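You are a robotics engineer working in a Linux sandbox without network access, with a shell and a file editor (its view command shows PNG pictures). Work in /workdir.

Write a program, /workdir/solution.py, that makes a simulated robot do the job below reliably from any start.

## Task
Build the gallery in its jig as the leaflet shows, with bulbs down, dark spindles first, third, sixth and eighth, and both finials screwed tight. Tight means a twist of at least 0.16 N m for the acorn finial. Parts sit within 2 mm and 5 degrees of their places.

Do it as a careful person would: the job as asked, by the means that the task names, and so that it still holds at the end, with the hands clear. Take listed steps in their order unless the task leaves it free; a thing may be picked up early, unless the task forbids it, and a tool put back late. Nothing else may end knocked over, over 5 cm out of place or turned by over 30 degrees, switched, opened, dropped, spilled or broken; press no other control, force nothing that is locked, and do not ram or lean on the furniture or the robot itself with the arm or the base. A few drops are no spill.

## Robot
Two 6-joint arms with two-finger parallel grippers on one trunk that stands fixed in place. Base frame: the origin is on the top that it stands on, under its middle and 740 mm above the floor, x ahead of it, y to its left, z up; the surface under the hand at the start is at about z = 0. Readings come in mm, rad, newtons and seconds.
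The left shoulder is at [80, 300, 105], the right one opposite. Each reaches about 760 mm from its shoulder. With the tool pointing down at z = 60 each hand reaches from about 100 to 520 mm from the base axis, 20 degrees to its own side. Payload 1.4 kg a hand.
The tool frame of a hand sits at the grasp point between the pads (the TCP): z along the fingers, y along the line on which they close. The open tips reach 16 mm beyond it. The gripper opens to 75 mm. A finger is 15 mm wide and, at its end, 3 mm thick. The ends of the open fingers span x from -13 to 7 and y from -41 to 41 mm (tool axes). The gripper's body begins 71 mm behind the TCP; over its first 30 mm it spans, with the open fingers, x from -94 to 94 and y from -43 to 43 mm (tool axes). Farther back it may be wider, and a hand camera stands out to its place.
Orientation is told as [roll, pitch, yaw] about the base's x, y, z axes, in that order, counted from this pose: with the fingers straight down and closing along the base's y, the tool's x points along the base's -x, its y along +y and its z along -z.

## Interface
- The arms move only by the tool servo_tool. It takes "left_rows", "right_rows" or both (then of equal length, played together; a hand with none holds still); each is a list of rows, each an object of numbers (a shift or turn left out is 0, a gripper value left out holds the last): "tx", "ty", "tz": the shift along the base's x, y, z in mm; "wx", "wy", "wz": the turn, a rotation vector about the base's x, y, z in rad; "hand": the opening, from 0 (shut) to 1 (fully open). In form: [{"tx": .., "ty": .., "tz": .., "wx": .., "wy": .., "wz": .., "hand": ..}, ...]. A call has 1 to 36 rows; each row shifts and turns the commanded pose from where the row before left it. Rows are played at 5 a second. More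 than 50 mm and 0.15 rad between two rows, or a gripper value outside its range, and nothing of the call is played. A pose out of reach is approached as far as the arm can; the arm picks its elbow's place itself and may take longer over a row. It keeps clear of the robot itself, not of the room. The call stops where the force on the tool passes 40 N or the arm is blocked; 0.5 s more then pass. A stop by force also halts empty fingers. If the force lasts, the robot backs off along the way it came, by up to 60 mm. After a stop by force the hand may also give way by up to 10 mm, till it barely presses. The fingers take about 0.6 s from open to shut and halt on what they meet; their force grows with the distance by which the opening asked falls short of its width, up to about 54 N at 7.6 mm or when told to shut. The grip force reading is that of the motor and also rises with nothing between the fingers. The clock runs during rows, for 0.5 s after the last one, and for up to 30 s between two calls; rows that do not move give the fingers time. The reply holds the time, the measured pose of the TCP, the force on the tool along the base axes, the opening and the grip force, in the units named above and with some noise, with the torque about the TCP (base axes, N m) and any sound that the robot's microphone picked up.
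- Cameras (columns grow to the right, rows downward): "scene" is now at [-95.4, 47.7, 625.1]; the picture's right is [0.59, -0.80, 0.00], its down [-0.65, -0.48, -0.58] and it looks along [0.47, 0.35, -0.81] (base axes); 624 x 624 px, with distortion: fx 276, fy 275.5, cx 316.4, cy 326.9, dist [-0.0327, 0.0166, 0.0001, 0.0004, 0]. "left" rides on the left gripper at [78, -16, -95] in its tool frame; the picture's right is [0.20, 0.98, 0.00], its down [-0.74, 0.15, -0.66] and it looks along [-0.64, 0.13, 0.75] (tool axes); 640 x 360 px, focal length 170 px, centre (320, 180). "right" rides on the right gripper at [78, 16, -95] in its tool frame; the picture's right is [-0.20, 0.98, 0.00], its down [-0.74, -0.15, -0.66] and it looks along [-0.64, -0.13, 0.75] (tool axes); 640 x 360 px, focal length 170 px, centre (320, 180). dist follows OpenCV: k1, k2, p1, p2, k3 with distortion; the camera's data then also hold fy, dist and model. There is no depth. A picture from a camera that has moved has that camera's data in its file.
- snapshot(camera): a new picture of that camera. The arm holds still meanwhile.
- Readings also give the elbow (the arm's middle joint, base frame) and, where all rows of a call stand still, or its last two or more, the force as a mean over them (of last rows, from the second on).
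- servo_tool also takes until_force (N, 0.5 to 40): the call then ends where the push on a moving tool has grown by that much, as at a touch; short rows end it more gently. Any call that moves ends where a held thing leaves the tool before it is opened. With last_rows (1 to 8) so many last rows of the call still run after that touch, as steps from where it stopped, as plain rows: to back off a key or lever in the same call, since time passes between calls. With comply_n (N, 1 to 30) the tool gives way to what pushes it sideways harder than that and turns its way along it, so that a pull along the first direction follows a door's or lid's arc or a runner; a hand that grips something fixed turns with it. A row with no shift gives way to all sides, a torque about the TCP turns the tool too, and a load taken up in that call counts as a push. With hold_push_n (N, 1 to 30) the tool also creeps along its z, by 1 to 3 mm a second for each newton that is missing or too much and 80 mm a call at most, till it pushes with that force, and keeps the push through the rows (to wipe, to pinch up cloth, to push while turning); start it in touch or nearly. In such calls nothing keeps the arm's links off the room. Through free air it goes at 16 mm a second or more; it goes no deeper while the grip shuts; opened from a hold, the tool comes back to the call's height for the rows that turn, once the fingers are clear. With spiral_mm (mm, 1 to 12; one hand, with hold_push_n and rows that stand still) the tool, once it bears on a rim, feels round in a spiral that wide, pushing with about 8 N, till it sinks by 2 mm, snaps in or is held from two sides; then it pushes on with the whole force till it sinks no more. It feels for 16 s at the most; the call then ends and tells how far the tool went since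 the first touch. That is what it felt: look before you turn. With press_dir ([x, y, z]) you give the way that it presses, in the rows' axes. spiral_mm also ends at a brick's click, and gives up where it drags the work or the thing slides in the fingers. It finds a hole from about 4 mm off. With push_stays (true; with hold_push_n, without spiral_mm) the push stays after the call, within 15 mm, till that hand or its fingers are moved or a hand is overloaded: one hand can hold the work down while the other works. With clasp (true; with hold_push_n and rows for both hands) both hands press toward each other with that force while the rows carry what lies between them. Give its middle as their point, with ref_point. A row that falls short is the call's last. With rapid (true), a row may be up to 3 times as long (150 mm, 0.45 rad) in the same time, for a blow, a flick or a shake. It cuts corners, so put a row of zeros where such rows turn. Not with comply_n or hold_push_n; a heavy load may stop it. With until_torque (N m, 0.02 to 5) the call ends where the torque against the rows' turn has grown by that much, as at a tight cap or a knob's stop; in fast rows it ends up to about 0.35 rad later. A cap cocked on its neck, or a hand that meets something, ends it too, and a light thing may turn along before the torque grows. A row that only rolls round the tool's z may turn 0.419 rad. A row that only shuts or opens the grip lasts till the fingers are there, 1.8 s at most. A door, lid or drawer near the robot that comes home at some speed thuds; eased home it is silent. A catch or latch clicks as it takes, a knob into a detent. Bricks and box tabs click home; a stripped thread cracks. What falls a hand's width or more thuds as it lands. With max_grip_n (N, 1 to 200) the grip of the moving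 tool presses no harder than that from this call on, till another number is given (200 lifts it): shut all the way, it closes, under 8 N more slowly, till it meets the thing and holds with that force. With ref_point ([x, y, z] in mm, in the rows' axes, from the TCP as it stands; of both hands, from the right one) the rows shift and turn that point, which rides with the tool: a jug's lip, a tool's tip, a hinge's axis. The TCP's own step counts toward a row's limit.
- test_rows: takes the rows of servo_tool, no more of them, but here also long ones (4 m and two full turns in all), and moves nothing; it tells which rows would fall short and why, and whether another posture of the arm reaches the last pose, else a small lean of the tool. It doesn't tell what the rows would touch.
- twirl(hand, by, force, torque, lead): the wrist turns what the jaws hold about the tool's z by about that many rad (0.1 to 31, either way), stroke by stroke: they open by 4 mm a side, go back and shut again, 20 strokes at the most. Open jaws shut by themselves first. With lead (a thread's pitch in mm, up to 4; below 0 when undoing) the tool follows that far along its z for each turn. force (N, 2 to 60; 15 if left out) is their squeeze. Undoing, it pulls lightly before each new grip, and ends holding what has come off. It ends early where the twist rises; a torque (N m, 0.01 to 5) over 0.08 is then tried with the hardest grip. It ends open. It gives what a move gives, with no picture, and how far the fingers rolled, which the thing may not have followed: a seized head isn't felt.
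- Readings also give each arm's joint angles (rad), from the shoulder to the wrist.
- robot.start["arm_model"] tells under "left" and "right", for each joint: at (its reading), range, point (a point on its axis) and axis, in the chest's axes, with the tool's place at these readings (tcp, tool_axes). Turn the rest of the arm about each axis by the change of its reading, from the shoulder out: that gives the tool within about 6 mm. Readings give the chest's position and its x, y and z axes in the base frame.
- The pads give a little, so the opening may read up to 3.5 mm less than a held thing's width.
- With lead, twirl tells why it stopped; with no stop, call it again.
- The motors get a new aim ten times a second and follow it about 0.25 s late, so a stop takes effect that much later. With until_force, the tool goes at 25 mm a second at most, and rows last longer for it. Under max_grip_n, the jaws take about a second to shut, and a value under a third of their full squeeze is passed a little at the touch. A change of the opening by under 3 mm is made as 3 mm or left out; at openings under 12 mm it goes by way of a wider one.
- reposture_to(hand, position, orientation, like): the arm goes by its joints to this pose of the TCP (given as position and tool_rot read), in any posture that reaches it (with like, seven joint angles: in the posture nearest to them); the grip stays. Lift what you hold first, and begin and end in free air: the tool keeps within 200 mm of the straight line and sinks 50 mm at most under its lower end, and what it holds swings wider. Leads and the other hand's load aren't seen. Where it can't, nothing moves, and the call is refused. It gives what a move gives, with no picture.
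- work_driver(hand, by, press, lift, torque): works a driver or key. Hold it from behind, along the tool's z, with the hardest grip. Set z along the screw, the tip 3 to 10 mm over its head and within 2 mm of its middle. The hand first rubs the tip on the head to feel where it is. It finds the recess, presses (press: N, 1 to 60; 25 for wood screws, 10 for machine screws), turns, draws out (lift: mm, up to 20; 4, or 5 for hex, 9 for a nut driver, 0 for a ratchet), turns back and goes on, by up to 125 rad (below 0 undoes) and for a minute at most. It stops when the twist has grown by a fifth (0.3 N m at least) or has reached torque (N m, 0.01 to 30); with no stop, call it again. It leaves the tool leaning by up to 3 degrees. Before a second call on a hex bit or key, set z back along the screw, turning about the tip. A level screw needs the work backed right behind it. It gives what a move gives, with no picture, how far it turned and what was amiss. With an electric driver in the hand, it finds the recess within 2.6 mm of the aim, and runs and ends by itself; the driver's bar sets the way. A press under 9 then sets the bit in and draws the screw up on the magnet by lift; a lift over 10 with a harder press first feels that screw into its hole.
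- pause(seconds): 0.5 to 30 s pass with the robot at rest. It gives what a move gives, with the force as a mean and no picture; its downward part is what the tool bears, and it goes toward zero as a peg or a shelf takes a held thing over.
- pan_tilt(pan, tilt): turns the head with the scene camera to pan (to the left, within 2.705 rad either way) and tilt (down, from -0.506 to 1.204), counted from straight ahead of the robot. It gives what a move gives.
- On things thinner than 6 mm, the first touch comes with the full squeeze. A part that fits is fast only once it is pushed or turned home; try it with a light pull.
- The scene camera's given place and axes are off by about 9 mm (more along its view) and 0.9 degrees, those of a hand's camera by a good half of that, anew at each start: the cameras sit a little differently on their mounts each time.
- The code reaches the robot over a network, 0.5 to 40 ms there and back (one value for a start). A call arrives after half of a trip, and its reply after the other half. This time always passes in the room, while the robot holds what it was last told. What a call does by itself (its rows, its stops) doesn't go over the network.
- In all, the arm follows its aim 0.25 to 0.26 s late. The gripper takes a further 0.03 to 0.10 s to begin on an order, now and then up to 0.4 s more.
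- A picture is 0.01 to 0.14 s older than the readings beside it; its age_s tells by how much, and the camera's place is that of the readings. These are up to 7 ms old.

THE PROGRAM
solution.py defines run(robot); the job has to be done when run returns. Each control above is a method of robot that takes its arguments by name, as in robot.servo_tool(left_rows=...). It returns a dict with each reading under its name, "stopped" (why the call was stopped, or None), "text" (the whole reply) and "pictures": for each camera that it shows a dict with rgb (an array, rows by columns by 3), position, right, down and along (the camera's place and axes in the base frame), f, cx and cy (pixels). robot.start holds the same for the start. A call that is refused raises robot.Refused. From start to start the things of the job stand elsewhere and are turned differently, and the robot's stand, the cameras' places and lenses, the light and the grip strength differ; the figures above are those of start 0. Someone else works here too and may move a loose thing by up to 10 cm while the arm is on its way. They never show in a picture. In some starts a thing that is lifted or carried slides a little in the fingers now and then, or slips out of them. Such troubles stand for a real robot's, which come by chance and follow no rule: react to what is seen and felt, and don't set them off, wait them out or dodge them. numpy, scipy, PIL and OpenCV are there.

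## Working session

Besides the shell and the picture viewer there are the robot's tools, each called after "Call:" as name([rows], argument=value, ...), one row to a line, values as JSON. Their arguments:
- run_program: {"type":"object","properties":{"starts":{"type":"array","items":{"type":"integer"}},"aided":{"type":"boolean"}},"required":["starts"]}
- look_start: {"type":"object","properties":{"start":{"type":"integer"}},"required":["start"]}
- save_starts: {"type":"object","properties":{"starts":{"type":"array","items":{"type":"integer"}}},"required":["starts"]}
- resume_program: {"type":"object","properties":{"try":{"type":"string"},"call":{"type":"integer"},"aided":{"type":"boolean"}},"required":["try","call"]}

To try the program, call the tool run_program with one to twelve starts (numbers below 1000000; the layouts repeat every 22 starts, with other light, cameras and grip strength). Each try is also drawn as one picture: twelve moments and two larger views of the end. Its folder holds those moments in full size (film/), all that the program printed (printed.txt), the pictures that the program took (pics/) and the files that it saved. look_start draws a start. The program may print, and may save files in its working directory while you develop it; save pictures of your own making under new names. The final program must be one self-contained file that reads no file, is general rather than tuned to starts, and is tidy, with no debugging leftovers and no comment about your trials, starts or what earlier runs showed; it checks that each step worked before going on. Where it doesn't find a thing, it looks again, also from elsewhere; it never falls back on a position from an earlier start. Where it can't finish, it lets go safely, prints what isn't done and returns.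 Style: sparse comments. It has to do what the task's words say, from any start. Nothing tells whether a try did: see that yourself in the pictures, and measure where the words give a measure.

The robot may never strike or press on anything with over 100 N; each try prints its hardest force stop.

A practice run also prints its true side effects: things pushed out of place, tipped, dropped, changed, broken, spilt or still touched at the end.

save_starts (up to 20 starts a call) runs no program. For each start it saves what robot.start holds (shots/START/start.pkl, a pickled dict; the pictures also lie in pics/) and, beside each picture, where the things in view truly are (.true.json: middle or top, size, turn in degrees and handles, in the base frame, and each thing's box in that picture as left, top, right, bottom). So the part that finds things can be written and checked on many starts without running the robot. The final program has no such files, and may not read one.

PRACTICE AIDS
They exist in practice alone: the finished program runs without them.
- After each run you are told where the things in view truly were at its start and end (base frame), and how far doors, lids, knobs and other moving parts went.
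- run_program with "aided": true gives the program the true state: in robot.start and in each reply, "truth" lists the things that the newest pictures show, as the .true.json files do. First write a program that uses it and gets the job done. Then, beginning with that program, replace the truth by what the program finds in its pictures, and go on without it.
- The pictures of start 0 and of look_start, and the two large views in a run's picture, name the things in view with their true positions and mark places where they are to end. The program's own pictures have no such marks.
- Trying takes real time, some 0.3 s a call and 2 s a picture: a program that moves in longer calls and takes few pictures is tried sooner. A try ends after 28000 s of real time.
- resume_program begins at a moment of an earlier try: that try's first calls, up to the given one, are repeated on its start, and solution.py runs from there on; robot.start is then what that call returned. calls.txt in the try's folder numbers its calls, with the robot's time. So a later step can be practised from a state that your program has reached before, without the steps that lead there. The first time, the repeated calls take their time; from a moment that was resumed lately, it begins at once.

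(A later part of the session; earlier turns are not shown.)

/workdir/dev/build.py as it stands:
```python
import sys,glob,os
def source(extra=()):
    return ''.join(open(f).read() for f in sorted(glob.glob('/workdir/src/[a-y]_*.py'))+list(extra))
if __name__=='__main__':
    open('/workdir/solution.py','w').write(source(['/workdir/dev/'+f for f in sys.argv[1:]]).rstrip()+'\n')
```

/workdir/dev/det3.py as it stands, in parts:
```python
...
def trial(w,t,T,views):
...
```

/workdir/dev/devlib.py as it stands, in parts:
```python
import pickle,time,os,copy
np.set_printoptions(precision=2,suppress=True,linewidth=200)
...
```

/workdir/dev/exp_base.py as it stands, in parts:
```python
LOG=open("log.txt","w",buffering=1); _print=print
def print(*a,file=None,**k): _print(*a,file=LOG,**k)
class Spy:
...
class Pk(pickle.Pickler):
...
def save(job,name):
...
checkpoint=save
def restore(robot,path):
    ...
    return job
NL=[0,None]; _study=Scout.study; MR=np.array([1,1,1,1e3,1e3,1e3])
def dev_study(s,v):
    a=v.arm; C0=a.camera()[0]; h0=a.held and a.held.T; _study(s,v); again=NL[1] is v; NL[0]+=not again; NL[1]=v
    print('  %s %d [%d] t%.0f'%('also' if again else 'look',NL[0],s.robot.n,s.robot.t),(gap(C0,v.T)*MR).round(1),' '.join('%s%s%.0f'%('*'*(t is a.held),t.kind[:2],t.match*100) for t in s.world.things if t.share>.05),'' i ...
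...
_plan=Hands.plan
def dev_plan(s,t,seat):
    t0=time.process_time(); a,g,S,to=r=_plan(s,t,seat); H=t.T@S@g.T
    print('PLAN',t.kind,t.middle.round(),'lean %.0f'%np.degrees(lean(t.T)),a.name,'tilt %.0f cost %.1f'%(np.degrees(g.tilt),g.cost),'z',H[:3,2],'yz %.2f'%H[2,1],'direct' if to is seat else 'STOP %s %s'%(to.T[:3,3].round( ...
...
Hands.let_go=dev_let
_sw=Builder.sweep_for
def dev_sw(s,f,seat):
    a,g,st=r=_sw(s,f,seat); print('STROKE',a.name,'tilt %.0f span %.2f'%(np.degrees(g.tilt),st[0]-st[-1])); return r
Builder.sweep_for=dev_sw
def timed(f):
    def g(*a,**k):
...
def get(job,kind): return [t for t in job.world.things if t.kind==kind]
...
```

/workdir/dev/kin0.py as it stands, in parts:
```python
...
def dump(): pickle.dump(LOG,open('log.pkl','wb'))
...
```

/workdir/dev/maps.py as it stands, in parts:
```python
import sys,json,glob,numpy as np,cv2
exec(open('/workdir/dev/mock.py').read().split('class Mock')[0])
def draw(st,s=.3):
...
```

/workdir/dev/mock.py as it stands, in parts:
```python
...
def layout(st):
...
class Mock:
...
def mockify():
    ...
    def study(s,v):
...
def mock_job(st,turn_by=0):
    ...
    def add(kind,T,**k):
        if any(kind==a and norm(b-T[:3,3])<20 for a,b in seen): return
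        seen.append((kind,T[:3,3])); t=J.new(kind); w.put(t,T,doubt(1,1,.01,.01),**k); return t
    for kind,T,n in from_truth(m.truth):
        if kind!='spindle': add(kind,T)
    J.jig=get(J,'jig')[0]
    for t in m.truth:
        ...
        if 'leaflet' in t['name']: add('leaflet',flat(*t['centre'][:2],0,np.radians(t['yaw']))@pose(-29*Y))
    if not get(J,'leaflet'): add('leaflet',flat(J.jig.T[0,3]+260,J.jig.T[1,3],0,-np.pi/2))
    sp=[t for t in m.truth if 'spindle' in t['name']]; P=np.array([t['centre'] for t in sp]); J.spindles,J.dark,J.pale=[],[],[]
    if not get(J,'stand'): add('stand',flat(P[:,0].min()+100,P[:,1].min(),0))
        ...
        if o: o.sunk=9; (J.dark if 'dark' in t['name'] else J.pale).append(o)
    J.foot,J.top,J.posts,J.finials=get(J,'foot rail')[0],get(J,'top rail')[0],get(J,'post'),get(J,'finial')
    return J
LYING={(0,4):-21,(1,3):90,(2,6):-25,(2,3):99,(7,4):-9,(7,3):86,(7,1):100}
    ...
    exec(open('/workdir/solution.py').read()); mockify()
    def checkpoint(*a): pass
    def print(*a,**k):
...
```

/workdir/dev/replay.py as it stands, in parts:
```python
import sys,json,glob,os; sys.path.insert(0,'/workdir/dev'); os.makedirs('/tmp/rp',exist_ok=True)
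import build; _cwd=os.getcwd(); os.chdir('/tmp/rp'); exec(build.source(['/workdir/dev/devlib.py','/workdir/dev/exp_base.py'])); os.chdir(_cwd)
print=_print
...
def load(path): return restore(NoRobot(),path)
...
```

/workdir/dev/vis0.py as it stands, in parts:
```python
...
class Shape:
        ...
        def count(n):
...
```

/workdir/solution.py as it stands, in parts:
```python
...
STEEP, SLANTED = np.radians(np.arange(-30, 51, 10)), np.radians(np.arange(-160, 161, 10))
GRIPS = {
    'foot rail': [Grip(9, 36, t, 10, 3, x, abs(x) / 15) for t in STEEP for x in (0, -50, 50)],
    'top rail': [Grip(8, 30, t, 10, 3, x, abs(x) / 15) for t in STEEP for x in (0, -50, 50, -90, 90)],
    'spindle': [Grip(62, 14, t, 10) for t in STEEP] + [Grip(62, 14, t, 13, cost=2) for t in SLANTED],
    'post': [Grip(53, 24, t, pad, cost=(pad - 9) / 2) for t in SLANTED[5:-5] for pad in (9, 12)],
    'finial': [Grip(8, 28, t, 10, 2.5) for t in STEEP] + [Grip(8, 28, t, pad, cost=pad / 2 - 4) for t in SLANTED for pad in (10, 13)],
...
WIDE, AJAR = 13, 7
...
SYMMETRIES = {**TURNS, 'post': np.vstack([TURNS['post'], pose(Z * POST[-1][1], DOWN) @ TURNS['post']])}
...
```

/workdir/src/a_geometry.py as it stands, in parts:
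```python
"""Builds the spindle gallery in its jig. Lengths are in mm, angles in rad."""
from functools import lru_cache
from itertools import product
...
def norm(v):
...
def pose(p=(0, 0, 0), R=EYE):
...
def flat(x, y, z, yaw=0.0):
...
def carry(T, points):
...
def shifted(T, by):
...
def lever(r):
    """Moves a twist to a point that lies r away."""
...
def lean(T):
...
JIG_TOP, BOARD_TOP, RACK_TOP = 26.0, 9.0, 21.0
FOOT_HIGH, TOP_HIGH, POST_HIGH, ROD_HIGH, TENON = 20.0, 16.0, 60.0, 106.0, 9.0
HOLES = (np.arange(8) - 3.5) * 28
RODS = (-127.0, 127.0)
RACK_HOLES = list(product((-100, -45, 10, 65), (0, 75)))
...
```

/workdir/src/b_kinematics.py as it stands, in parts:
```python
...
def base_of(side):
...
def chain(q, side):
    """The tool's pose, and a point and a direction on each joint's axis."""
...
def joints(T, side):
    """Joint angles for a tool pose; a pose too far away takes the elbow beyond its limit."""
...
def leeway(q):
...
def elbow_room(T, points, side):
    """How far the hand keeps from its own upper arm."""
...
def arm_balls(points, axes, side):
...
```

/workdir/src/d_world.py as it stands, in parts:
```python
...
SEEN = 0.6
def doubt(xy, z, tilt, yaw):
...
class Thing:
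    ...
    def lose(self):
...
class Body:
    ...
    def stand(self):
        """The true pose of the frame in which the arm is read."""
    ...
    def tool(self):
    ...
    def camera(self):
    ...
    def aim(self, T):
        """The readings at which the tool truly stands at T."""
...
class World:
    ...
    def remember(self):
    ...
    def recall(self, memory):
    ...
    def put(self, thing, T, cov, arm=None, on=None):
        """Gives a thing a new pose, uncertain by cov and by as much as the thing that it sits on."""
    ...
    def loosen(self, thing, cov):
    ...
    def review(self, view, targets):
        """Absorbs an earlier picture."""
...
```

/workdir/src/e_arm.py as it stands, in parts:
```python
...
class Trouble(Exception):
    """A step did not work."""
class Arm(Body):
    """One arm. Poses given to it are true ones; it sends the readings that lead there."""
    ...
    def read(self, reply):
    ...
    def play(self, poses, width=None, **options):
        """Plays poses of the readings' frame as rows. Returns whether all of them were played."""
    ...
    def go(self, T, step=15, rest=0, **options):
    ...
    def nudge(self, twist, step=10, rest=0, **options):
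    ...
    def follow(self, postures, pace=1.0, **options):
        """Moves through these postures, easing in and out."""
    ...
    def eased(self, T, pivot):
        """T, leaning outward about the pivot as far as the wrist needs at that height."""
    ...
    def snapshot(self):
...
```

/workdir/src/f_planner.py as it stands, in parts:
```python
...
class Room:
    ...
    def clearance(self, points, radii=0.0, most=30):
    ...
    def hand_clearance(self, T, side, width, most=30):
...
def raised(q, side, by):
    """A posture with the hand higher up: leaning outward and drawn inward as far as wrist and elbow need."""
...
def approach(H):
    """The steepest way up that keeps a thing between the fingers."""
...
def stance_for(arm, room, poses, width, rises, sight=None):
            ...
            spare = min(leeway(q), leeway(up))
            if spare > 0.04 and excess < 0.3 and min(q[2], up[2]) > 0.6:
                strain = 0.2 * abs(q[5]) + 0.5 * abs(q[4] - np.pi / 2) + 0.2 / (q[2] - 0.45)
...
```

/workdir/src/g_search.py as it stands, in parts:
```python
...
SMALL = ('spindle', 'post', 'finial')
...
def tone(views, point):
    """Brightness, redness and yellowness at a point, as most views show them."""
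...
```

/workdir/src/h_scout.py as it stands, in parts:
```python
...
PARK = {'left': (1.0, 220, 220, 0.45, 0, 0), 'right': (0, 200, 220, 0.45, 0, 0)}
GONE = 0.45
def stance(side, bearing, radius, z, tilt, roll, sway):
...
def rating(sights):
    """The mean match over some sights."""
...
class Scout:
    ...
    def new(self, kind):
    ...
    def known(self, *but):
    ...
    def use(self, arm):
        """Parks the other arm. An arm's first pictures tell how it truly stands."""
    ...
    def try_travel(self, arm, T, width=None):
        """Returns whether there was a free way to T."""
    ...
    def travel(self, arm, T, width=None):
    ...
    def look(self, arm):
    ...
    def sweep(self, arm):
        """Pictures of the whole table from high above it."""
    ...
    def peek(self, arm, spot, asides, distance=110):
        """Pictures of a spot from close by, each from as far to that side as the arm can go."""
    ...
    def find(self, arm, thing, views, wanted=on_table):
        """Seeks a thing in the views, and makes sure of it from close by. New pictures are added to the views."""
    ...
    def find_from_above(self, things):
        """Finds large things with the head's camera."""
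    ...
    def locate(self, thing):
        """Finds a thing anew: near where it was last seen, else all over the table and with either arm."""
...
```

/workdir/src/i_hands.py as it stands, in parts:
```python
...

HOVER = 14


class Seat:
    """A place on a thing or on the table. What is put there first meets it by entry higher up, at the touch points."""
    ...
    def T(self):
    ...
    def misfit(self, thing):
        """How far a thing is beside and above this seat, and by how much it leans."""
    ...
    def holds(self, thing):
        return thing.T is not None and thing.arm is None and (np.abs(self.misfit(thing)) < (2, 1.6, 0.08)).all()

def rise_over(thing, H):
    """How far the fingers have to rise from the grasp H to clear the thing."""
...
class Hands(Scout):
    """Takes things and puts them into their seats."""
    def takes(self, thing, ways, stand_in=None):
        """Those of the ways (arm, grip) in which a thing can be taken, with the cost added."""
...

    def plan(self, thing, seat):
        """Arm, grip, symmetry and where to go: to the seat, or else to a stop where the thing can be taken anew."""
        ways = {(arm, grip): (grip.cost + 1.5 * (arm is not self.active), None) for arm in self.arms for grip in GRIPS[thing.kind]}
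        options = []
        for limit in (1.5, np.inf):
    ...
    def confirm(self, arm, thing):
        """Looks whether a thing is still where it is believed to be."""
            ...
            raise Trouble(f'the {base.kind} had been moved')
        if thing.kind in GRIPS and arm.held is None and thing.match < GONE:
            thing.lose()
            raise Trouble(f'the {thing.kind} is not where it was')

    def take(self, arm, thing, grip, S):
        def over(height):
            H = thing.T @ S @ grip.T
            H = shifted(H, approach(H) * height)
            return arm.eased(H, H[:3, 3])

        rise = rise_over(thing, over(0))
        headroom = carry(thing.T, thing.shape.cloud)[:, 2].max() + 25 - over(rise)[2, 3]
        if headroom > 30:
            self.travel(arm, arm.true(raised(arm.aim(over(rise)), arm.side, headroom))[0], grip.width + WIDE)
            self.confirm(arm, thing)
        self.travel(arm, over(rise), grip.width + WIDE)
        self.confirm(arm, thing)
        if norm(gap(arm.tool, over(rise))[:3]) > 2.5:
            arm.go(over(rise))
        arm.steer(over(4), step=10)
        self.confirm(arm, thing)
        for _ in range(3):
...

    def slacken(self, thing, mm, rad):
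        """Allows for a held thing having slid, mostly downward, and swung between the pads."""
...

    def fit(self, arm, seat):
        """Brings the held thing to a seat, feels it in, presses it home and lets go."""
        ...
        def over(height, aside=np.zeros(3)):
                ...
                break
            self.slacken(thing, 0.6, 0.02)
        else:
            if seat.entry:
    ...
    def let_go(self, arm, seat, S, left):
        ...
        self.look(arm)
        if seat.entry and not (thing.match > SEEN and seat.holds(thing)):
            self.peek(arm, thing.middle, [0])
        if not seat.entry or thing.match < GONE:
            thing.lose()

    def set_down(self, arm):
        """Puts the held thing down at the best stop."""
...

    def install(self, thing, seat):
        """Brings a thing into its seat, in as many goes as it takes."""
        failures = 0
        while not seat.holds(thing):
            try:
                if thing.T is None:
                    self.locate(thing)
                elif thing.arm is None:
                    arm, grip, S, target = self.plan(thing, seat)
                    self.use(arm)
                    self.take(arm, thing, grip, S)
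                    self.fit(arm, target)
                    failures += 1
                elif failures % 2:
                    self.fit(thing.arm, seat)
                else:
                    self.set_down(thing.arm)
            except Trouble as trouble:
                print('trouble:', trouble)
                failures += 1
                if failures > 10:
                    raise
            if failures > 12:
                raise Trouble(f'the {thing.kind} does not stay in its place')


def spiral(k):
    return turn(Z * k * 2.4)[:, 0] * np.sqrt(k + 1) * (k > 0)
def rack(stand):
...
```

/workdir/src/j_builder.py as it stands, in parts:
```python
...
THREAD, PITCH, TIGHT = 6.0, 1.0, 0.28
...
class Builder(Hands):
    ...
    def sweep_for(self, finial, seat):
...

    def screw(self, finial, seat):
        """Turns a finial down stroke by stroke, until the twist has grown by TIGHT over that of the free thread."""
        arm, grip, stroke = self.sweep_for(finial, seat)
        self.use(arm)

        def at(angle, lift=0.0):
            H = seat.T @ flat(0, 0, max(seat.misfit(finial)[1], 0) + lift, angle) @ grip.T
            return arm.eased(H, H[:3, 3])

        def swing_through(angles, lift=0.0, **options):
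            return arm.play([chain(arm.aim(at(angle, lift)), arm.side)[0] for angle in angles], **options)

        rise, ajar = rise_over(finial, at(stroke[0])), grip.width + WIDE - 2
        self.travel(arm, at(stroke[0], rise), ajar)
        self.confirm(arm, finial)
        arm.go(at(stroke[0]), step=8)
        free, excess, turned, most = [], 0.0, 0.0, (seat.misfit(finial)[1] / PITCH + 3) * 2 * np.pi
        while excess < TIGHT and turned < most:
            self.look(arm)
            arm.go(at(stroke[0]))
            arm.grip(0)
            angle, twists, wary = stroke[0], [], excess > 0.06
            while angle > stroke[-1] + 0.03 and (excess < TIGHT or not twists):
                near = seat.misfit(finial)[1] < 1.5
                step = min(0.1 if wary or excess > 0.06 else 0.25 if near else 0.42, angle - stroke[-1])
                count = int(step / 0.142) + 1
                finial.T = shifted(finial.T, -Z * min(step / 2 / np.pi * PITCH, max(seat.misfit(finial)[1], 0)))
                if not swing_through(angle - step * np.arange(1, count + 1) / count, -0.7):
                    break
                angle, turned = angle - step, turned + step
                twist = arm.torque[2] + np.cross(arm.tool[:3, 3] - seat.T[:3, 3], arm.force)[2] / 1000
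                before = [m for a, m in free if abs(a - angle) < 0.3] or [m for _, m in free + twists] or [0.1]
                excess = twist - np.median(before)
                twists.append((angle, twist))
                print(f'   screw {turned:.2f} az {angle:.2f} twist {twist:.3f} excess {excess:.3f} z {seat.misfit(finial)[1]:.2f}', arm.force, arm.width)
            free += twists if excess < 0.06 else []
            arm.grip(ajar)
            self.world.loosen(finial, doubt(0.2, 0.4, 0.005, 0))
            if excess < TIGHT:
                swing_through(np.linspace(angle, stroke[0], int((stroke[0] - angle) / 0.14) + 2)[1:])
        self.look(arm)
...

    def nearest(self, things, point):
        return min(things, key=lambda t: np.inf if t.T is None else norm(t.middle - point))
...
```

```bash
cd /workdir; python - <<'E'
import sys; sys.path.insert(0,'dev'); from ed import sub
p='src/i_hands.py'
sub(p,"< (2, 1.6, 0.08)).all()","< (2, 2.2, 0.08)).all()")
s=open(p).read()
a=s.index("    def slacken("); b=s.index("    def fit(")
s=s[:a]+'''    def slacken(self, thing, slide, pivot):
        """Allows for a held thing having slid downward and pivoted between the pads."""
        M, down = lever(thing.T[:3, 3] - Z * 9), thing.arm.tool[2, :3] * [1, 0, 1]
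        cov = np.diag(np.array([0.1 + slide / 6, 0.03, 0.1 + slide / 6, 0.002, 0.003 + pivot, 0.002]) ** 2)
        cov[:3, :3] += np.outer(down, down) * slide ** 2
        self.world.loosen(thing, M @ cov @ M.T)

    def regard(self, arm):
        """Looks at the thing in the hand. Returns whether it has shifted there."""
        world, thing, view = self.world, arm.held, arm.snapshot()
        before, trials = world.remember(), []
        for slide, pivot, handicap in ((0, 0, 0), (4, 0, 0.13), (0, 0.15, 0.16), (8, 0.3, 0.2)):
            if not trials or max(trial[0] for trial in trials) < 0.75:
                world.recall(before)
                self.slacken(thing, slide, pivot)
                self.study(view)
                trials.append((thing.match - handicap, handicap > 0, world.remember()))
        _, shifted_in_hand, memory = max(trials, key=lambda trial: trial[0])
        world.recall(memory)
        return shifted_in_hand

'''+s[b:]
open(p,'w').write(s)
sub(p,'''            self.slacken(thing, 0.6, 0.02)
''','''            self.slacken(thing, max(abs(height() + FLEX - seat.entry) - 1, 0), 0.02 * (thing.kind != 'finial'))
''')
sub(p,"HOVER = 14\n","HOVER, FLEX = 14, 0.8\n")
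sub(p,'''    def plan(self, thing, seat):
        """Arm, grip, symmetry and where to go: to the seat, or else to a stop where the thing can be taken anew."""
        ways = {(arm, grip): (grip.cost + 1.5 * (arm is not self.active), None) for arm in self.arms for grip in GRIPS[thing.kind]}
''','''    def plan(self, thing, seat, variety):
        """Arm, grip, symmetry and where to go: to the seat, or else to a stop where the thing can be taken anew."""
        ways = {(arm, grip): (grip.cost + 1.5 * (arm is not self.active) + variety * self.world.rng.random(), None)
                for arm in self.arms for grip in GRIPS[thing.kind]}
''')
sub(p,'''        if thing.kind in GRIPS and arm.held is None and thing.match < GONE:
            thing.lose()
            raise Trouble(f'the {thing.kind} is not where it was')
''','''        if thing.kind in GRIPS and arm.held is None and thing.match < GONE:
            here, width = arm.tool, arm.width
            if not self.verify(arm, thing):
                raise Trouble(f'the {thing.kind} is not where it was')
            self.travel(arm, here, width)

    def verify(self, arm, thing):
        """Looks at a thing from up to three sides. One that is not there counts as lost."""
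        sights = []
        for aside in (0, -0.9, 0.9):
            if self.peek(arm, thing.middle, [aside], 110 if thing.kind in SMALL else 190):
                sights.append((thing.match, thing.share))
                if thing.match > 0.7:
                    return True
        if rating(sights) < GONE:
            thing.lose()
        return thing.T is not None
''')
sub(p,'''            arm.go(over(rise))
            thing.lose()
            raise''','''            arm.go(over(rise))
            self.verify(arm, thing)
            raise''')
sub(p,'''        if seat.entry and not (thing.match > SEEN and seat.holds(thing)):
            self.peek(arm, thing.middle, [0])
        if not seat.entry or thing.match < GONE:
            thing.lose()
''','''        if not seat.entry:
            thing.lose()
        elif not (thing.match > SEEN and seat.holds(thing)):
            self.verify(arm, thing)
''')
s=open(p).read()
a=s.index("    def install("); b=s.index("def spiral(")
s=s[:a]+'''    def install(self, thing, seat):
        """Brings a thing into its seat, in as many goes as it takes."""
        setbacks = []
        for _ in range(20):
            if seat.holds(thing):
                return
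            try:
                if thing.T is None:
                    self.locate(thing)
                elif thing.arm is None:
                    arm, grip, S, target = self.plan(thing, seat, len(setbacks) / 2)
                    self.use(arm)
                    self.take(arm, thing, grip, S)
                    self.fit(arm, target)
                elif len(setbacks) % 2:
                    self.fit(thing.arm, seat)
                else:
                    self.set_down(thing.arm)
            except Trouble as trouble:
                setbacks.append(str(trouble))
                if setbacks.count(str(trouble)) > 5:
                    raise
                print(f'Trying again: {trouble}.')
        raise Trouble(f'the {thing.kind} does not get into its place')


'''+s[b:]
open(p,'w').write(s)

p='src/j_builder.py'
s=open(p).read()
a=s.index("    def screw("); b=s.index("    def nearest(")
s=s[:a]+'''    def screw(self, finial, seat):
        """Turns a finial down stroke by stroke, until the twist has grown by TIGHT over that of the free thread."""
        arm, grip, (first, *_, last) = self.sweep_for(finial, seat)
        self.use(arm)

        def height():
            return max(seat.misfit(finial)[1], 0)

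        def at(angle, lift=0.0):
            H = seat.T @ flat(0, 0, height() + lift, angle) @ grip.T
            return arm.eased(H, H[:3, 3])

        def swing_to(start, end, lift=0.0):
            angles = np.linspace(start, end, int(abs(end - start) / 0.142) + 2)[1:]
            return arm.play([chain(arm.aim(at(angle, lift)), arm.side)[0] for angle in angles])

        rise, ajar = rise_over(finial, at(first)), grip.width + WIDE - 2
        self.travel(arm, at(first, rise), ajar)
        self.confirm(arm, finial)
        arm.go(at(first), step=8)
        free, excess, budget, tight = [], [0.0], (height() / PITCH + 3) * 2 * np.pi, False
        while budget > 0 and not tight:
            self.look(arm)
            arm.go(at(first))
            arm.grip(0)
            angle, twists, lift, excess = first, [], -0.5, [min(excess[-1], TIGHT / 2)]
            while angle > last + 0.03 and not tight:
                step = min(0.12 if excess[-1] > 0.07 else 1.4 if height() > 3 else 0.28, angle - last)
                finial.T = shifted(finial.T, -Z * min(step / 2 / np.pi * PITCH, height()))
                budget -= step
                if not swing_to(angle, angle - step, lift):
                    break
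                angle, lift = angle - step, np.clip(lift + 0.08 * (arm.force[2] - 2), -1.5, 2)
                twist = arm.torque[2] + np.cross(arm.tool[:3, 3] - seat.T[:3, 3], arm.force)[2] / 1000
                usual = [m for a, m in free if abs(a - angle) < 0.3] or [m for _, m in free] or [0.1]
                excess.append(twist - np.median(usual))
                twists.append((angle, twist))
                tight = np.mean(excess[-2:]) > TIGHT
                print(f'   screw {budget:.2f} az {angle:.2f} twist {twist:.3f} excess {excess[-1]:.3f} z {height():.2f} lift {lift:.1f}', arm.force, arm.width)
            free += twists if height() > 1.8 or excess[-1] < 0.07 else []
            arm.grip(ajar)
            self.world.loosen(finial, doubt(0.2, 0.4, 0.005, 0))
            if not tight:
                swing_to(angle, first)
        arm.go(at(angle, rise), step=10)
        self.look(arm)
        return tight and (seat.holds(finial) or self.verify(arm, finial) and seat.holds(finial))

    def fasten(self, finial, seat):
        perch = Seat(seat.on, seat.local @ pose(Z * THREAD), seat.entry - THREAD)
        for _ in range(4):
            if finial.T is None or finial.on is not seat.on:
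                self.install(finial, perch)
            try:
                if self.screw(finial, seat):
                    return
            except Trouble as trouble:
                print(f'Trying again: {trouble}.')
        raise Trouble('the finial does not get tight')

'''+s[b:]
open(p,'w').write(s)
E
sed -n '/def steps/,$p' src/j_builder.py
```

```text
    def steps(self):
        """Name, parts to choose from and seat of each step."""
        foot, rim = self.foot, FOOT_HIGH + POST_HIGH
        yield 'foot rail', [foot], Seat(self.jig, flat(0, 0, JIG_TOP), 9, RODS)
        ends = carry(foot.T, np.outer(RODS, X))
        way = 1 if norm(ends[0] - base_of(self.active.side)) > norm(ends[1] - base_of(self.active.side)) else -1
        for k in range(len(HOLES))[::way]:
            yield f'spindle {k + 1}', self.dark if k in DARK_PLACES else self.pale, Seat(foot, flat(HOLES[k], 0, FOOT_HIGH - TENON), TENON)
        for k, x in enumerate(RODS):
            yield f'post {k + 1}', self.posts, Seat(foot, flat(x, 0, FOOT_HIGH), ROD_HIGH - FOOT_HIGH)
        yield 'top rail', [self.top], Seat(foot, flat(0, 0, rim), ROD_HIGH - rim, RODS)
        for k, x in enumerate(RODS):
            yield f'finial {k + 1}', self.finials, Seat(foot, flat(x, 0, rim + TOP_HIGH), ROD_HIGH - rim - TOP_HIGH)

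    def build(self):
        self.done = getattr(self, 'done', {})
        for name, parts, seat in self.steps():
            if name in self.done:
                continue
            used = [thing for thing, _ in self.done.values()]
            thing = self.nearest([t for t in parts if t not in used], base_of(self.active.side))
            if thing.kind == 'finial':
                self.fasten(thing, seat)
            else:
                self.install(thing, seat)
            self.done[name] = thing, seat
            checkpoint(self, name)
```

```bash
cd /workdir; cat > src/j_builder.py <<'E'
# ---------------------------------------------------------------- the job

DARK_PLACES = (0, 2, 5, 7)
THREAD, PITCH, TIGHT = 6.0, 1.0, 0.28
NOTCH = 0.15


class Step:
    """A seat and the parts that may go there. part is the one that sits there."""

    def __init__(self, name, parts, seat):
        self.name, self.parts, self.seat, self.part = name, parts, seat, None


class Builder(Hands):
    """Builds the gallery in the leaflet's order."""

    def __init__(self, robot):
        super().__init__(robot)
        self.jig, self.foot, self.top = (self.new(kind) for kind in ('jig', 'foot rail', 'top rail'))
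        self.posts, self.finials = ([self.new(kind) for _ in RODS] for kind in ('post', 'finial'))
        self.dark, self.pale, foot, rim = [], [], self.foot, FOOT_HIGH + POST_HIGH
        self.stages = [
            [Step('foot rail', [foot], Seat(self.jig, flat(0, 0, JIG_TOP), 9, RODS))],
            [Step(f'spindle {k + 1}', self.dark if k in DARK_PLACES else self.pale, Seat(foot, flat(x, 0, FOOT_HIGH - TENON), TENON))
             for k, x in enumerate(HOLES)],
            [Step(f'end post {k + 1}', self.posts, Seat(foot, flat(x, 0, FOOT_HIGH), ROD_HIGH - FOOT_HIGH)) for k, x in enumerate(RODS)],
            [Step('top rail', [self.top], Seat(foot, flat(0, 0, rim), ROD_HIGH - rim, RODS))],
            [Step(f'finial {k + 1}', self.finials, Seat(foot, flat(x, 0, rim + TOP_HIGH), ROD_HIGH - rim - TOP_HIGH))
             for k, x in enumerate(RODS)]]
        self.steps = sum(self.stages, [])

    def survey(self):
        world, (left, right) = self.world, self.arms
        for arm in self.arms:
            arm.follow([raised(arm.q, arm.side, 40)])
        right.follow([joints(stance(right.side, *PARK['right']), right.side)])
        views, left.ready, stand = self.sweep(left), True, self.new('stand')
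        self.find_from_above([self.jig, stand])
        sights = [world.review(view, self.known() + [None]) for view in views]
        for thing in (self.jig, stand):
            if rating(seen[thing] for seen in sights if thing in seen) < SEEN and not self.find(left, thing, views):
                self.locate(thing)
        spindles = [self.new('spindle') for _ in RACK_HOLES]
        for spindle, seat in zip(spindles, rack(stand)):
            world.put(spindle, seat.T, doubt(0.7, 0.3, 0.02, 1e-4), on=stand)
            spindle.sunk = seat.entry
        for view in views:
            world.review(view, spindles)
        sorted_out = self.sort_by_shade(spindles, views)
        self.find(left, self.new('leaflet'), views)
        for thing in (self.foot, self.top, self.new('board'), *self.posts, *self.finials):
            if not self.find(left, thing, views) and thing.kind != 'board':
                self.locate(thing)
        if not sorted_out and not self.sort_by_shade(spindles, self.peek(self.active, stand.middle, (-0.8, 0, 0.8), 170)):
            raise Trouble('dark and pale spindles cannot be told apart')

    def sort_by_shade(self, spindles, views):
        """Returns whether the views tell the dark spindles from the pale ones."""
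        light = np.array([tone(views, carry(spindle.T, Z * 55))[0] for spindle in spindles])
        order, count = np.argsort(light), len(DARK_PLACES)
        self.dark[:], self.pale[:] = [spindles[k] for k in order[:count]], [spindles[k] for k in order[count:]]
        return light.min() > 0 and light[order[count]] > 1.2 * light[order[count - 1]]

    def stroke_for(self, finial, seat):
        """Arm, grip, and the first and last azimuth of the longest clockwise stroke that can be made on a finial."""
        best = (0,)
        for arm, grip in product(self.arms, GRIPS['finial'][:len(STEEP)]):
            room, first, before = self.room(arm, finial), None, None
            for angle in np.arange(3 * np.pi, -np.pi, -NOTCH):
                H = seat.T @ flat(0, 0, 0, angle) @ grip.T
                q, up = arm.aim(H), arm.aim(shifted(H, Z * 10))
                if (min(leeway(q), leeway(up)) < 0.07 or q[2] < 0.7 or room.hand_clearance(H, arm.side, grip.width + WIDE) < 1
                        or elbow_room(*chain(q, arm.side)[:2], arm.side) < 1):
                    first = None
                    continue
                first, before = angle if first is None or np.abs(q - before).max() > 0.5 else first, q
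                merit = (first - angle - 0.3) / (1 + grip.cost + (arm is not self.active))
                if merit > best[0]:
                    best = merit, arm, grip, first, angle
        if len(best) == 1:
            raise Trouble('the finial is out of reach for screwing')
        return best[1:]

    def screw(self, finial, seat):
        """Turns a finial down stroke by stroke, until the twist has grown by TIGHT over that of the free thread."""
        arm, grip, first, last = self.stroke_for(finial, seat)
        self.use(arm)

        def height():
            return max(seat.misfit(finial)[1], 0)

        def at(angle, lift=0.0):
            H = seat.T @ flat(0, 0, height() + lift, angle) @ grip.T
            return arm.eased(H, H[:3, 3])

        def swing_to(start, end, lift=0.0):
            angles = np.linspace(start, end, int(abs(end - start) / 0.142) + 2)[1:]
            return arm.play([chain(arm.aim(at(angle, lift)), arm.side)[0] for angle in angles])

        rise, ajar = rise_over(finial, at(first)), grip.width + WIDE - 2
        self.travel(arm, at(first, rise), ajar)
        self.confirm(arm, finial)
        arm.go(at(first), step=8)
        free, excess, budget, tight = [], [0.0], (height() / PITCH + 3) * 2 * np.pi, False
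        while budget > 0 and not tight:
            self.look(arm)
            arm.go(at(first))
            angle, twists, lift, excess = first, [], -0.5, [min(excess[-1], TIGHT / 2)]
            try:
                arm.grip(0)
                while angle > last + 0.03 and not tight:
                    step = min(1.4 if height() > 3 else 0.12 if excess[-1] > 0.07 else 0.28, angle - last)
                    finial.T = shifted(finial.T, -Z * min(step / 2 / np.pi * PITCH, height()))
                    budget -= step
                    if not swing_to(angle, angle - step, lift):
                        raise Trouble('the arm was stopped while screwing')
                    angle, lift = angle - step, np.clip(lift + 0.08 * (arm.force[2] - 2), -1.5, 2)
                    twist = arm.torque[2] + np.cross(arm.tool[:3, 3] - seat.T[:3, 3], arm.force)[2] / 1000
                    usual = [m for a, m in free if abs(a - angle) < 0.3] or [m for _, m in free] or [0.1]
                    twists.append((angle, twist))
                    excess.append(twist - np.median(usual))
                    tight = np.mean(excess[-2:]) > TIGHT
            finally:
                arm.grip(ajar)
            free += twists if height() > 1.8 or excess[-1] < 0.07 else []
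            self.world.loosen(finial, doubt(0.2, 0.4, 0.005, 0))
            if not tight:
                swing_to(angle, first)
        arm.go(at(angle, rise), step=10)
        self.look(arm)
        return tight and (seat.holds(finial) or self.verify(arm, finial) and seat.holds(finial))

    def fasten(self, finial, seat):
        perch = Seat(seat.on, seat.local @ pose(Z * THREAD), seat.entry - THREAD)
        for _ in range(5):
            if finial.on is not seat.on:
                self.install(finial, perch)
            try:
                if self.screw(finial, seat):
                    return
            except Trouble as trouble:
                print(f'Trying again: {trouble}.')
        raise Trouble('a finial does not get tight')

    def complete(self, stage):
        """Takes the steps of a stage that are still open, from the jig's far end to its near end."""
        along = self.jig.T[:3, 0] * np.sign(self.jig.T[:3, 0] @ (self.jig.middle - base_of(1)))
        for step in sorted(stage, key=lambda step: -step.seat.T[:3, 3] @ along):
            if step.part is None:
                spare = [part for part in step.parts if all(part is not other.part for other in stage)]
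                part = min(spare, key=lambda t: np.inf if t.T is None else norm(t.middle - base_of(self.active.side)))
                (self.fasten if part.kind == 'finial' else self.install)(part, step.seat)
                step.part = part

    def inspect(self):
        """Looks the gallery over, and opens again the steps whose part is not in its seat."""
        arm, sighted = self.active, set()
        for x, aside in ((-70, -0.7), (0, 0), (70, 0.7)):
            self.peek(arm, carry(self.foot.T, (x, 0, 50)), [aside], 150)
            sighted |= {thing for thing in self.known() if thing.match > SEEN}
        for step in self.steps:
            part = step.part
            if part and not (part in sighted and step.seat.holds(part) or self.verify(arm, part) and step.seat.holds(part)):
                step.part = None

    def build(self):
        """What the top rail will close in is inspected before that goes on."""
        for stages in (self.stages[:3], self.stages):
            for stage in stages:
                self.complete(stage)
            self.inspect()

    def withdraw(self):
        """Puts down what is still held, and takes the hand away."""
        arm = self.active
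        for _ in range(2):
            if arm.held is not None:
                with suppress(Trouble):
                    self.set_down(arm)
        with suppress(Trouble):
            if arm.held is not None:
                arm.nudge(-Z * arm.tool[2, 3], until_force=6)
                arm.held = None
                arm.grip(arm.width + AJAR)
        with suppress(Trouble):
            if not self.try_travel(arm, stance(arm.side, *PARK[arm.name])):
                arm.follow([raised(joints(arm.sent, arm.side), arm.side, 60)])


E
cat > src/z_run.py <<'E'
def run(robot):
    builder = Builder(robot)
    try:
        builder.survey()
        builder.build()
    except Trouble as trouble:
        print(f'Giving up: {trouble}.')
    finally:
        builder.withdraw()
    undone = [step.name for step in builder.steps if step.part is None]
    print(f'Not done: {", ".join(undone)}.' if undone else 'The gallery is built.')
E
python - <<'E'
import sys; sys.path.insert(0,'dev'); from ed import sub
sub('src/a_geometry.py','from functools import','from contextlib import suppress\nfrom functools import')
sub('src/i_hands.py','''        if rating(sights) < GONE:
            thing.lose()
        return thing.T is not None''','''        if rating(sights) < GONE and sum(share for _, share in sights) > 0.2:
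            thing.lose()
        return thing.T is not None''')
p='dev/exp_base.py'
sub(p,'def dev_plan(s,t,seat):','def dev_plan(s,t,seat,v):'); sub(p,'_plan(s,t,seat); H','_plan(s,t,seat,v); H')
sub(p,'''_sw=Builder.sweep_for
def dev_sw(s,f,seat):
    a,g,st=r=_sw(s,f,seat); print('STROKE',a.name,'tilt %.0f span %.2f'%(np.degrees(g.tilt),st[0]-st[-1])); return r
Builder.sweep_for=dev_sw
''','''_sw=Builder.stroke_for
def dev_sw(s,f,seat):
    a,g,p,q=r=_sw(s,f,seat); print('STROKE',a.name,'tilt %.0f span %.2f'%(np.degrees(g.tilt),p-q)); return r
Builder.stroke_for=dev_sw
_play=Arm.play
def dev_play(a,poses,width=None,**k):
    r=_play(a,poses,width,**k); f=sys._getframe(2)
    if sys._getframe(1).f_code.co_name=='swing_to' and a.width<32:
        L=f.f_locals; tw=a.torque[2]+np.cross(a.tool[:3,3]-L['seat'].T[:3,3],a.force)[2]/1000
        print('   screw [%d] budget %.2f az %.2f twist %.3f prev excess %.3f z %.2f lift %.1f'%(a.robot.n,L['budget'],L['angle']-L['step'],tw,L['excess'][-1],L['height'](),L['lift']),a.force,a.width)
    return r
Arm.play=dev_play
LIMIT=[99]
class Enough(Exception): pass
def wrap_step(name):
    f=getattr(Builder,name)
    def g(s,t,seat):
        st=[x for x in s.steps if x.seat is seat]
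        if st and sum(x.part is not None for x in s.steps)>=LIMIT[0]: raise Enough()
        f(s,t,seat)
        if st: st[0].part=t; save(s,st[0].name)
    setattr(Builder,name,g)
wrap_step('install'); wrap_step('fasten')
_ins=Builder.inspect
def dev_ins(s):
    _ins(s); print('INSPECT',' | '.join('%s %s'%(x.name[0]+x.name[-1],'-' if x.part is None else '%.1f %.1f'%x.seat.misfit(x.part)[:2]) for x in s.steps))
Builder.inspect=dev_ins
_ver=Hands.verify
def dev_ver(s,a,t):
    r=_ver(s,a,t); print('VERIFY',t.kind,r,'%.2f'%t.match); return r
Hands.verify=dev_ver
''')
sub(p,'''    a=v.arm; C0=a.camera()[0];''','''    if NL[1] is not v and DUMP[0]:
        with open('st%03d.pk'%(NL[0]+1),'wb') as f: Pk(f).dump((s.robot.n,(s,cv2.imencode('.png',v.rgb)[1],v.f,v.centre,v.T,v.arm,v.state)))
    a=v.arm; C0=a.camera()[0];''')
sub(p,'NL=[0,None];','DUMP=[True]; NL=[0,None];')
sub('dev/devlib.py','import pickle,','import sys,pickle,')
p='dev/mock.py'
sub(p,"J.jig=get(J,'jig')[0]","pass")
sub(p,"seen.append((kind,T[:3,3])); t=J.new(kind);","seen.append((kind,T[:3,3])); t=next((o for o in w.owners if isinstance(o,Thing) and o.kind==kind and o.T is None),None) or J.new(kind);")
sub(p,"J.spindles,J.dark,J.pale=[],[],[]","pass")
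sub(p,"    J.foot,J.top,J.posts,J.finials=get(J,'foot rail')[0],get(J,'top rail')[0],get(J,'post'),get(J,'finial')\n","")
sub(p,"    def checkpoint(*a): pass","    def save(*a): pass")
E
cat > dev/full.py <<'E'
RESUME=None
LIMIT[0]=99
UNDO=False
def undo_test(J):
    for st in J.stages[-1]:
        f,seat=st.part,st.seat
        if f is None: continue
        a,g,first,last=J.stroke_for(f,seat)
        def at(an,lift=0): H=seat.T@flat(0,0,1+lift,an)@g.T; return a.eased(H,H[:3,3])
        J.travel(a,at(last,rise_over(f,at(last))),39); J.look(a); a.go(at(last),step=8); J.look(a); a.go(at(last)); a.grip(0); out=[]
        for an in np.arange(last+.07,min(last+2.2,first),.07):
            a.go(at(an)); out.append(a.torque[2]+np.cross(a.tool[:3,3]-seat.T[:3,3],a.force)[2]/1000)
        print('UNDO',st.name,np.array(out)); a.grip(39); a.go(at(an,35))
def run(robot):
    J=restore(robot,RESUME) if RESUME else Builder(Spy(robot))
    try:
        if not RESUME: J.survey(); save(J,'survey')
        J.build()
        if UNDO: undo_test(J)
    except Enough: pass
    except Trouble as e:
        import traceback; traceback.print_exc(file=LOG); _print('FAILED',e)
    J.withdraw()
    _print('done',sum(s.part is not None for s in J.steps),'t',J.robot.t)
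E
python dev/build.py devlib.py exp_base.py full.py; (time python dev/mock.py 0 1 2 3 4 5 6 7 8 9 10 > /tmp/mock_a.txt) 2>&1 | grep real & python dev/mock.py 11 12 13 14 15 16 17 18 19 20 21 > /tmp/mock_b.txt; wait; grep -hE "=====|^time|Trying|Error|Trouble|MOCK|STOP|STROKE" /tmp/mock_[ab].txt | cut -c1-150 | awk '/=====/{printf "\n"} {printf "%s ; ", $0}' | sed 's/PLAN//g; s/STROKE//g' | cut -c1-420
```

```text
real	1m32.870s

===== 0 ;  left tilt 0 span 4.05 ;  finial [430. 756.  14.] lean 90 left tilt -100 cost 4.5 z [ 0.25  0.18 -0.95] yz -0.26 STOP [ 18. 659.  14.] [1. 0. 0.] 2.1s ;  left tilt 0 span 3.60 ; time 815 calls 580 looks 106 ; 
===== 1 ; Trying again: there is no grasp for the post. ; Trying again: there is no grasp for the post. ; Trying again: there is no grasp for the post. ; Trying again: there is no grasp for the post. ; Trying again: there is no grasp for the post. ; Trouble: there is no grasp for the post ; time 256 calls 201 looks 51 ; 
===== 2 ;  finial [586. 518.  12.] lean 109 left tilt 130 cost 4.5 z [ 0.41  0.03 -0.91] yz 0.24 STOP [367. 332.  23.] [0. 1. 0.] 2.2s ;  left tilt 40 span 1.95 ; AttributeError: 'Thing' object has no attribute 'was' ; time 611 calls 461 looks 95 ; 
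===== 3 ;  left tilt 0 span 4.05 ;  left tilt 0 span 3.60 ; time 788 calls 564 looks 102 ; 
===== 4 ;  left tilt 10 span 3.15 ;  left tilt 0 span 4.05 ; time 801 calls 577 looks 104 ; 
===== 5 ;  left tilt 0 span 4.05 ;  left tilt 0 span 3.60 ; time 793 calls 566 looks 102 ; 
===== 6 ;  left tilt 10 span 3.15 ;  finial [529. 744.  14.] lean 90 left tilt 140 cost 4.5 z [ 0.56  0.53 -0.64] yz 0.00 STOP [ 75. 709.  14.] [1. 0. 0.] 0.6s ;  left tilt 0 span 4.05 ; time 823 calls 592 looks 108 ; 
===== 7 ; Trying again: there is no free way for the arm. ; Trying again: there is no free way for the arm. ;  finial [433. 727.  12.] lean 109 left tilt -120 cost 3.0 z [ 0.23  0.19 -0.96] yz -0.24 STOP [ 18. 659.  14.] [1. 0. 0.] 1.9s ;  left tilt 0 span 4.05 ;  finial [327. 823.  12.] lean 109 left tilt 140 cost 4.5 z [ 0.2   0.5  -0.84] yz -0.24 STOP [ 46. 659.  14.] [-1.  0.  0.] 1.3s ;  left tilt 0 span 3.60 ; 
===== 8 ;  left tilt 10 span 3.15 ;  left tilt 0 span 4.05 ; time 798 calls 575 looks 104 ; 
===== 9 ;  left tilt 0 span 4.05 ;  left tilt 0 span 3.60 ; time 791 calls 565 looks 102 ; 
===== 10 ;  left tilt 10 span 3.15 ;  left tilt 0 span 4.05 ; time 801 calls 576 looks 104 ; 
===== 11 ;  left tilt 20 span 2.10 ;  left tilt 10 span 2.55 ; time 811 calls 618 looks 115 ; 
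===== 12 ;  left tilt 30 span 2.25 ;  left tilt 0 span 4.35 ; time 784 calls 574 looks 107 ; 
===== 13 ;  left tilt 10 span 3.15 ;  left tilt 0 span 4.05 ; time 793 calls 574 looks 104 ; 
===== 14 ;  left tilt 10 span 3.15 ;  left tilt 0 span 4.05 ; time 798 calls 576 looks 104 ; 
===== 15 ;  left tilt 0 span 4.05 ;  left tilt 0 span 3.60 ; time 793 calls 566 looks 102 ; 
===== 16 ;  left tilt 0 span 4.05 ;  left tilt 0 span 3.60 ; time 793 calls 567 looks 102 ; 
===== 17 ;  left tilt 40 span 1.95 ; Trying again: there is no free way for the arm. ;  left tilt 40 span 1.95 ; Trying again: there is no free way for the arm. ;  left tilt 40 span 1.95 ; Trying again: there is no free way for the arm. ;  left tilt 40 span 1.95 ; Trying again: there is no free way for the arm. ;  left tilt 40 span 1.95 ; Trying again: there is no free way for the arm. ; Trouble: a finial does not ge
===== 18 ;  post [432. 603.  12.] lean 90 left tilt 110 cost 2.0 z [ 0.27  0.22 -0.94] yz 0.00 STOP [272. -63.  21.] [ 0.5  -0.87  0.  ] 2.3s ;  left tilt 0 span 4.05 ;  left tilt 0 span 3.60 ; time 817 calls 578 looks 106 ; 
===== 19 ;  left tilt 0 span 4.05 ;  left tilt 0 span 3.60 ; time 795 calls 567 looks 102 ; 
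===== 20 ;  left tilt 0 span 4.05 ;  finial [392. 814.  14.] lean 90 left tilt 130 cost 3.0 z [ 0.35  0.54 -0.77] yz 0.00 STOP [ 46. 659.  14.] [-1.  0.  0.] 1.1s ;  left tilt 0 span 3.60 ; time 821 calls 583 looks 106 ; 
===== 21 ;  left tilt 10 span 3.15 ;  left tilt 0 span 4.05 ; time 797 calls 575 looks 104 ; 
```

```bash
cd /workdir; cat > /tmp/d1.py <<'E'
import sys; sys.path.insert(0,'/workdir/dev'); import os; os.chdir('/tmp/mock')
exec(open('/workdir/dev/mock.py').read().split("if __name__")[0]); exec(open('/workdir/solution.py').read()); mockify()
def save(*a): pass
print=_print
E
cat /tmp/d1.py > /tmp/d2.py; cat >> /tmp/d2.py <<'E'
for st in (1,2,7,17):
    print(st,[(t['name'][:9],t['centre'],t['yaw'],t['tilt']) for t in layout(st) if 'post' in t['name'] or 'finial' in t['name'] or 'jig' in t['name']])
E
python /tmp/d2.py; sed -n '/===== 7/,/===== 8/p' /tmp/mock_a.txt | cut -c1-140 | sed -n '10,22p'
```

```text
1 [('gallery j', [335.0, 330.0, 18.0], -90.0, 0), ('end post', [279.0, 749.0, 39.0], -148.0, 0), ('end post', [346.0, 820.0, 11.0], 1.0, 90), ('acorn fin', [381.0, 683.0, 25.0], 93.0, 0), ('acorn fin', [483.0, 766.0, 25.0], 1.0, 0)]
2 [('gallery j', [389.0, 101.0, 18.0], 169.0, 0), ('end post', [176.0, 456.0, 30.0], -148.0, 0), ('end post', [310.0, 575.0, 11.0], -171.0, 90), ('acorn fin', [584.0, 519.0, 12.0], -111.0, 109)]
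7 [('gallery j', [235.0, 330.0, 18.0], -90.0, 0), ('end post', [102.0, 831.0, 11.0], -171.0, 90), ('end post', [254.0, 781.0, 39.0], -116.0, 0), ('acorn fin', [327.0, 821.0, 13.0], 134.0, 110), ('acorn fin', [431.0, 727.0, 12.0], -95.0, 109)]
17 [('gallery j', [404.0, 97.0, 18.0], -1.0, 0), ('end post', [210.0, 523.0, 39.0], -174.0, 0), ('end post', [417.0, 373.0, 39.0], 31.0, 0), ('acorn fin', [463.0, 355.0, 25.0], 93.0, 0), ('acorn fin', [496.0, 425.0, 25.0], 160.0, 0)]
PLAN spindle [300.  15.  51.] lean 0 left tilt 20 cost 0.2 z [ 0.24 -0.24 -0.94] yz 0.00 direct 0.2s
PLAN spindle [300.  90.  51.] lean 0 left tilt 20 cost 0.2 z [ 0.24 -0.24 -0.94] yz 0.00 direct 0.2s
PLAN post [254. 781.  39.] lean 0 left tilt 30 cost 0.4 z [ 0.22  0.45 -0.87] yz 0.00 direct 0.1s
PLAN post [102. 831.  12.] lean 90 left tilt -50 cost 2.9 z [-0.11  0.63 -0.77] yz 0.00 direct 0.2s
Trying again: there is no free way for the arm.
Trying again: there is no free way for the arm.
PLAN post [ 35. 609.  30.] lean 0 left tilt 20 cost 0.2 z [ 0.    0.34 -0.94] yz 0.00 direct 0.1s
INSPECT fl 0.0 0.0 | s1 0.0 0.0 | s2 0.0 0.0 | s3 0.0 0.0 | s4 0.0 0.0 | s5 0.0 0.0 | s6 0.0 0.0 | s7 0.0 0.0 | s8 0.0 0.0 | e1 0.0 0.0 | e2
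PLAN top rail [235. 625.  17.] lean 0 left tilt 0 cost 0.0 z [ 0.  0. -1.] yz 0.00 direct 0.0s
PLAN finial [433. 727.  12.] lean 109 left tilt -120 cost 3.0 z [ 0.23  0.19 -0.96] yz -0.24 STOP [ 18. 659.  14.] [1. 0. 0.] 1.9s
PLAN finial [ 35. 659.  12.] lean 109 left tilt 70 cost 2.8 z [-0.64  0.   -0.77] yz 0.00 direct 0.2s
STROKE left tilt 0 span 4.05
PLAN finial [327. 823.  12.] lean 109 left tilt 140 cost 4.5 z [ 0.2   0.5  -0.84] yz -0.24 STOP [ 46. 659.  14.] [-1.  0.  0.] 1.3s
```

```bash
cd /workdir; cat /tmp/d1.py > /tmp/d2.py; cat >> /tmp/d2.py <<'E'
J=mock_job(1); a=J.arms[0]; t=[p for p in J.posts if lean(p.T)>1][0]; room=J.room(a,t,more=[t]); rows=[]
for g in GRIPS['post']:
    for S in SYMMETRIES['post']:
        H=t.T@S@g.T
        if H[2,2]<-.2 and abs(H[2,1])<.6:
            q=a.aim(H); r=rise_over(t,H); up=a.aim(shifted(H,approach(H)*r))
            rows.append((min(q[2],up[2]),np.degrees(g.tilt),g.cost,H[2,1],H[2,2],leeway(q),room.hand_clearance(H,1,37),r,*q))
rows=np.array(rows); rows=rows[(rows[:,6]>-1)&(rows[:,5]>0)]; print(rows[np.argsort(-rows[:,0])][:14])
E
python /tmp/d2.py
```

```text
[[  0.58 -60.     3.34   0.    -0.87   0.34   5.04  26.5   -1.     1.01   0.74   0.92   1.85   0.51]
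 [  0.55 -60.     1.84   0.    -0.87   0.33   2.45  29.1   -1.     1.02   0.73   0.92   1.85   0.51]
 [  0.52 -70.     3.47  -0.26  -0.91   0.24   0.65  27.23  -1.11   1.06   0.64   0.99   1.51   0.52]]
```

```bash
cd /workdir; python - <<'E'
import sys; sys.path.insert(0,'dev'); from ed import sub
sub('src/f_planner.py','excess < 0.3 and min(q[2], up[2]) > 0.6:','excess < 0.3 and q[2] > 0.6 and up[2] > 0.51:')
p='src/j_builder.py'
sub(p,'''        def at(angle, lift=0.0):
            H = seat.T @ flat(0, 0, height() + lift, angle) @ grip.T
''','''        def at(angle, lift=0.0, back=0.0):
            H = seat.T @ flat(0, 0, height() + lift, angle) @ grip.T @ pose(Z * -back / np.cos(grip.tilt))
''')
sub(p,'at(first, rise), ajar','at(first, back=rise), ajar'); sub(p,'at(angle, rise), step','at(angle, back=rise), step')
sub('dev/mock.py','''    if not get(J,'leaflet')''','''    if st%22==2: add('finial',flat(444,440,9))
    if not get(J,'leaflet')''')
E
grep -h "PICK finial" runs/024_start46/log.txt | cut -c1-100 | tail -3
python dev/build.py devlib.py exp_base.py full.py
cat /tmp/d1.py > /tmp/d2.py; cat >> /tmp/d2.py <<'E'
J=mock_job(7); _r=route
def route(arm,room,goal,widths,load):
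    r=_r(arm,room,goal,widths,load)
    if r is None:
        for nm,q in (('start',joints(arm.sent,1)),('goal',goal)):
            for lift in (0,25,30,35,40):
                q=raised(q,1,lift) if lift else q; T,p,ax=chain(q,1)
                print(nm,q,T[:3,3],room.hand_clearance(T,1,22,50),room.clearance(*arm_balls(p,ax,1),50),elbow_room(T,p,1),room.clearance(carry(T,load[0]),0,50))
        raise SystemExit
    return r
J.build()
E
python /tmp/d2.py | tail -12
```

```text
PICK finial [536. 428.  25.] axis [-0.    0.01  1.  ] lean 0 rating 0.97 100 100 100 100 100 94 100 
PICK finial [580. 515.  12.] axis [ 0.85 -0.39 -0.34] lean 110 rating 0.91 97 95 100 96 93 76 90 87 
PICK finial [580. 516.  12.] axis [ 0.85 -0.4  -0.34] lean 110 rating 0.90 97 95 90 96 93 76 91 89 8
   screw [595] budget 20.79 az 2.61 twist 0.000 prev excess 0.000 z 0.31 lift -1.5 [0 0 0] 27
   screw [596] budget 20.55 az 2.37 twist 0.000 prev excess 0.000 z 0.27 lift -1.5 [0 0 0] 27
   screw [601] budget 20.27 az 5.69 twist 0.000 prev excess 0.000 z 0.23 lift -0.5 [0 0 0] 27
   screw [602] budget 19.99 az 5.41 twist 0.000 prev excess 0.000 z 0.18 lift -0.7 [0 0 0] 27
   screw [603] budget 19.71 az 5.13 twist 0.000 prev excess 0.000 z 0.14 lift -0.8 [0 0 0] 27
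   screw [604] budget 19.43 az 4.85 twist 0.000 prev excess 0.000 z 0.09 lift -1.0 [0 0 0] 27
   screw [605] budget 19.15 az 4.57 twist 0.000 prev excess 0.000 z 0.05 lift -1.1 [0 0 0] 27
   screw [606] budget 18.87 az 4.29 twist 0.000 prev excess 0.000 z 0.00 lift -1.3 [0 0 0] 27
   screw [607] budget 18.59 az 4.01 twist 0.207 prev excess 0.000 z 0.00 lift -1.5 [0 0 0] 27
   screw [608] budget 18.47 az 3.89 twist 0.303 prev excess 0.207 z 0.00 lift -1.5 [0 0 0] 27
   screw [609] budget 18.35 az 3.77 twist 0.399 prev excess 0.303 z 0.00 lift -1.5 [0 0 0] 27
INSPECT fl 0.0 0.0 | s1 0.0 0.0 | s2 0.0 0.0 | s3 0.0 0.0 | s4 0.0 0.0 | s5 0.0 0.0 | s6 0.0 0.0 | s7 0.0 0.0 | s8 0.0 0.0 | e1 0.0 0.0 | e2 0.0 0.0 | tl 0.0 0.0 | f1 0.0 0.0 | f2 0.0 0.0
```

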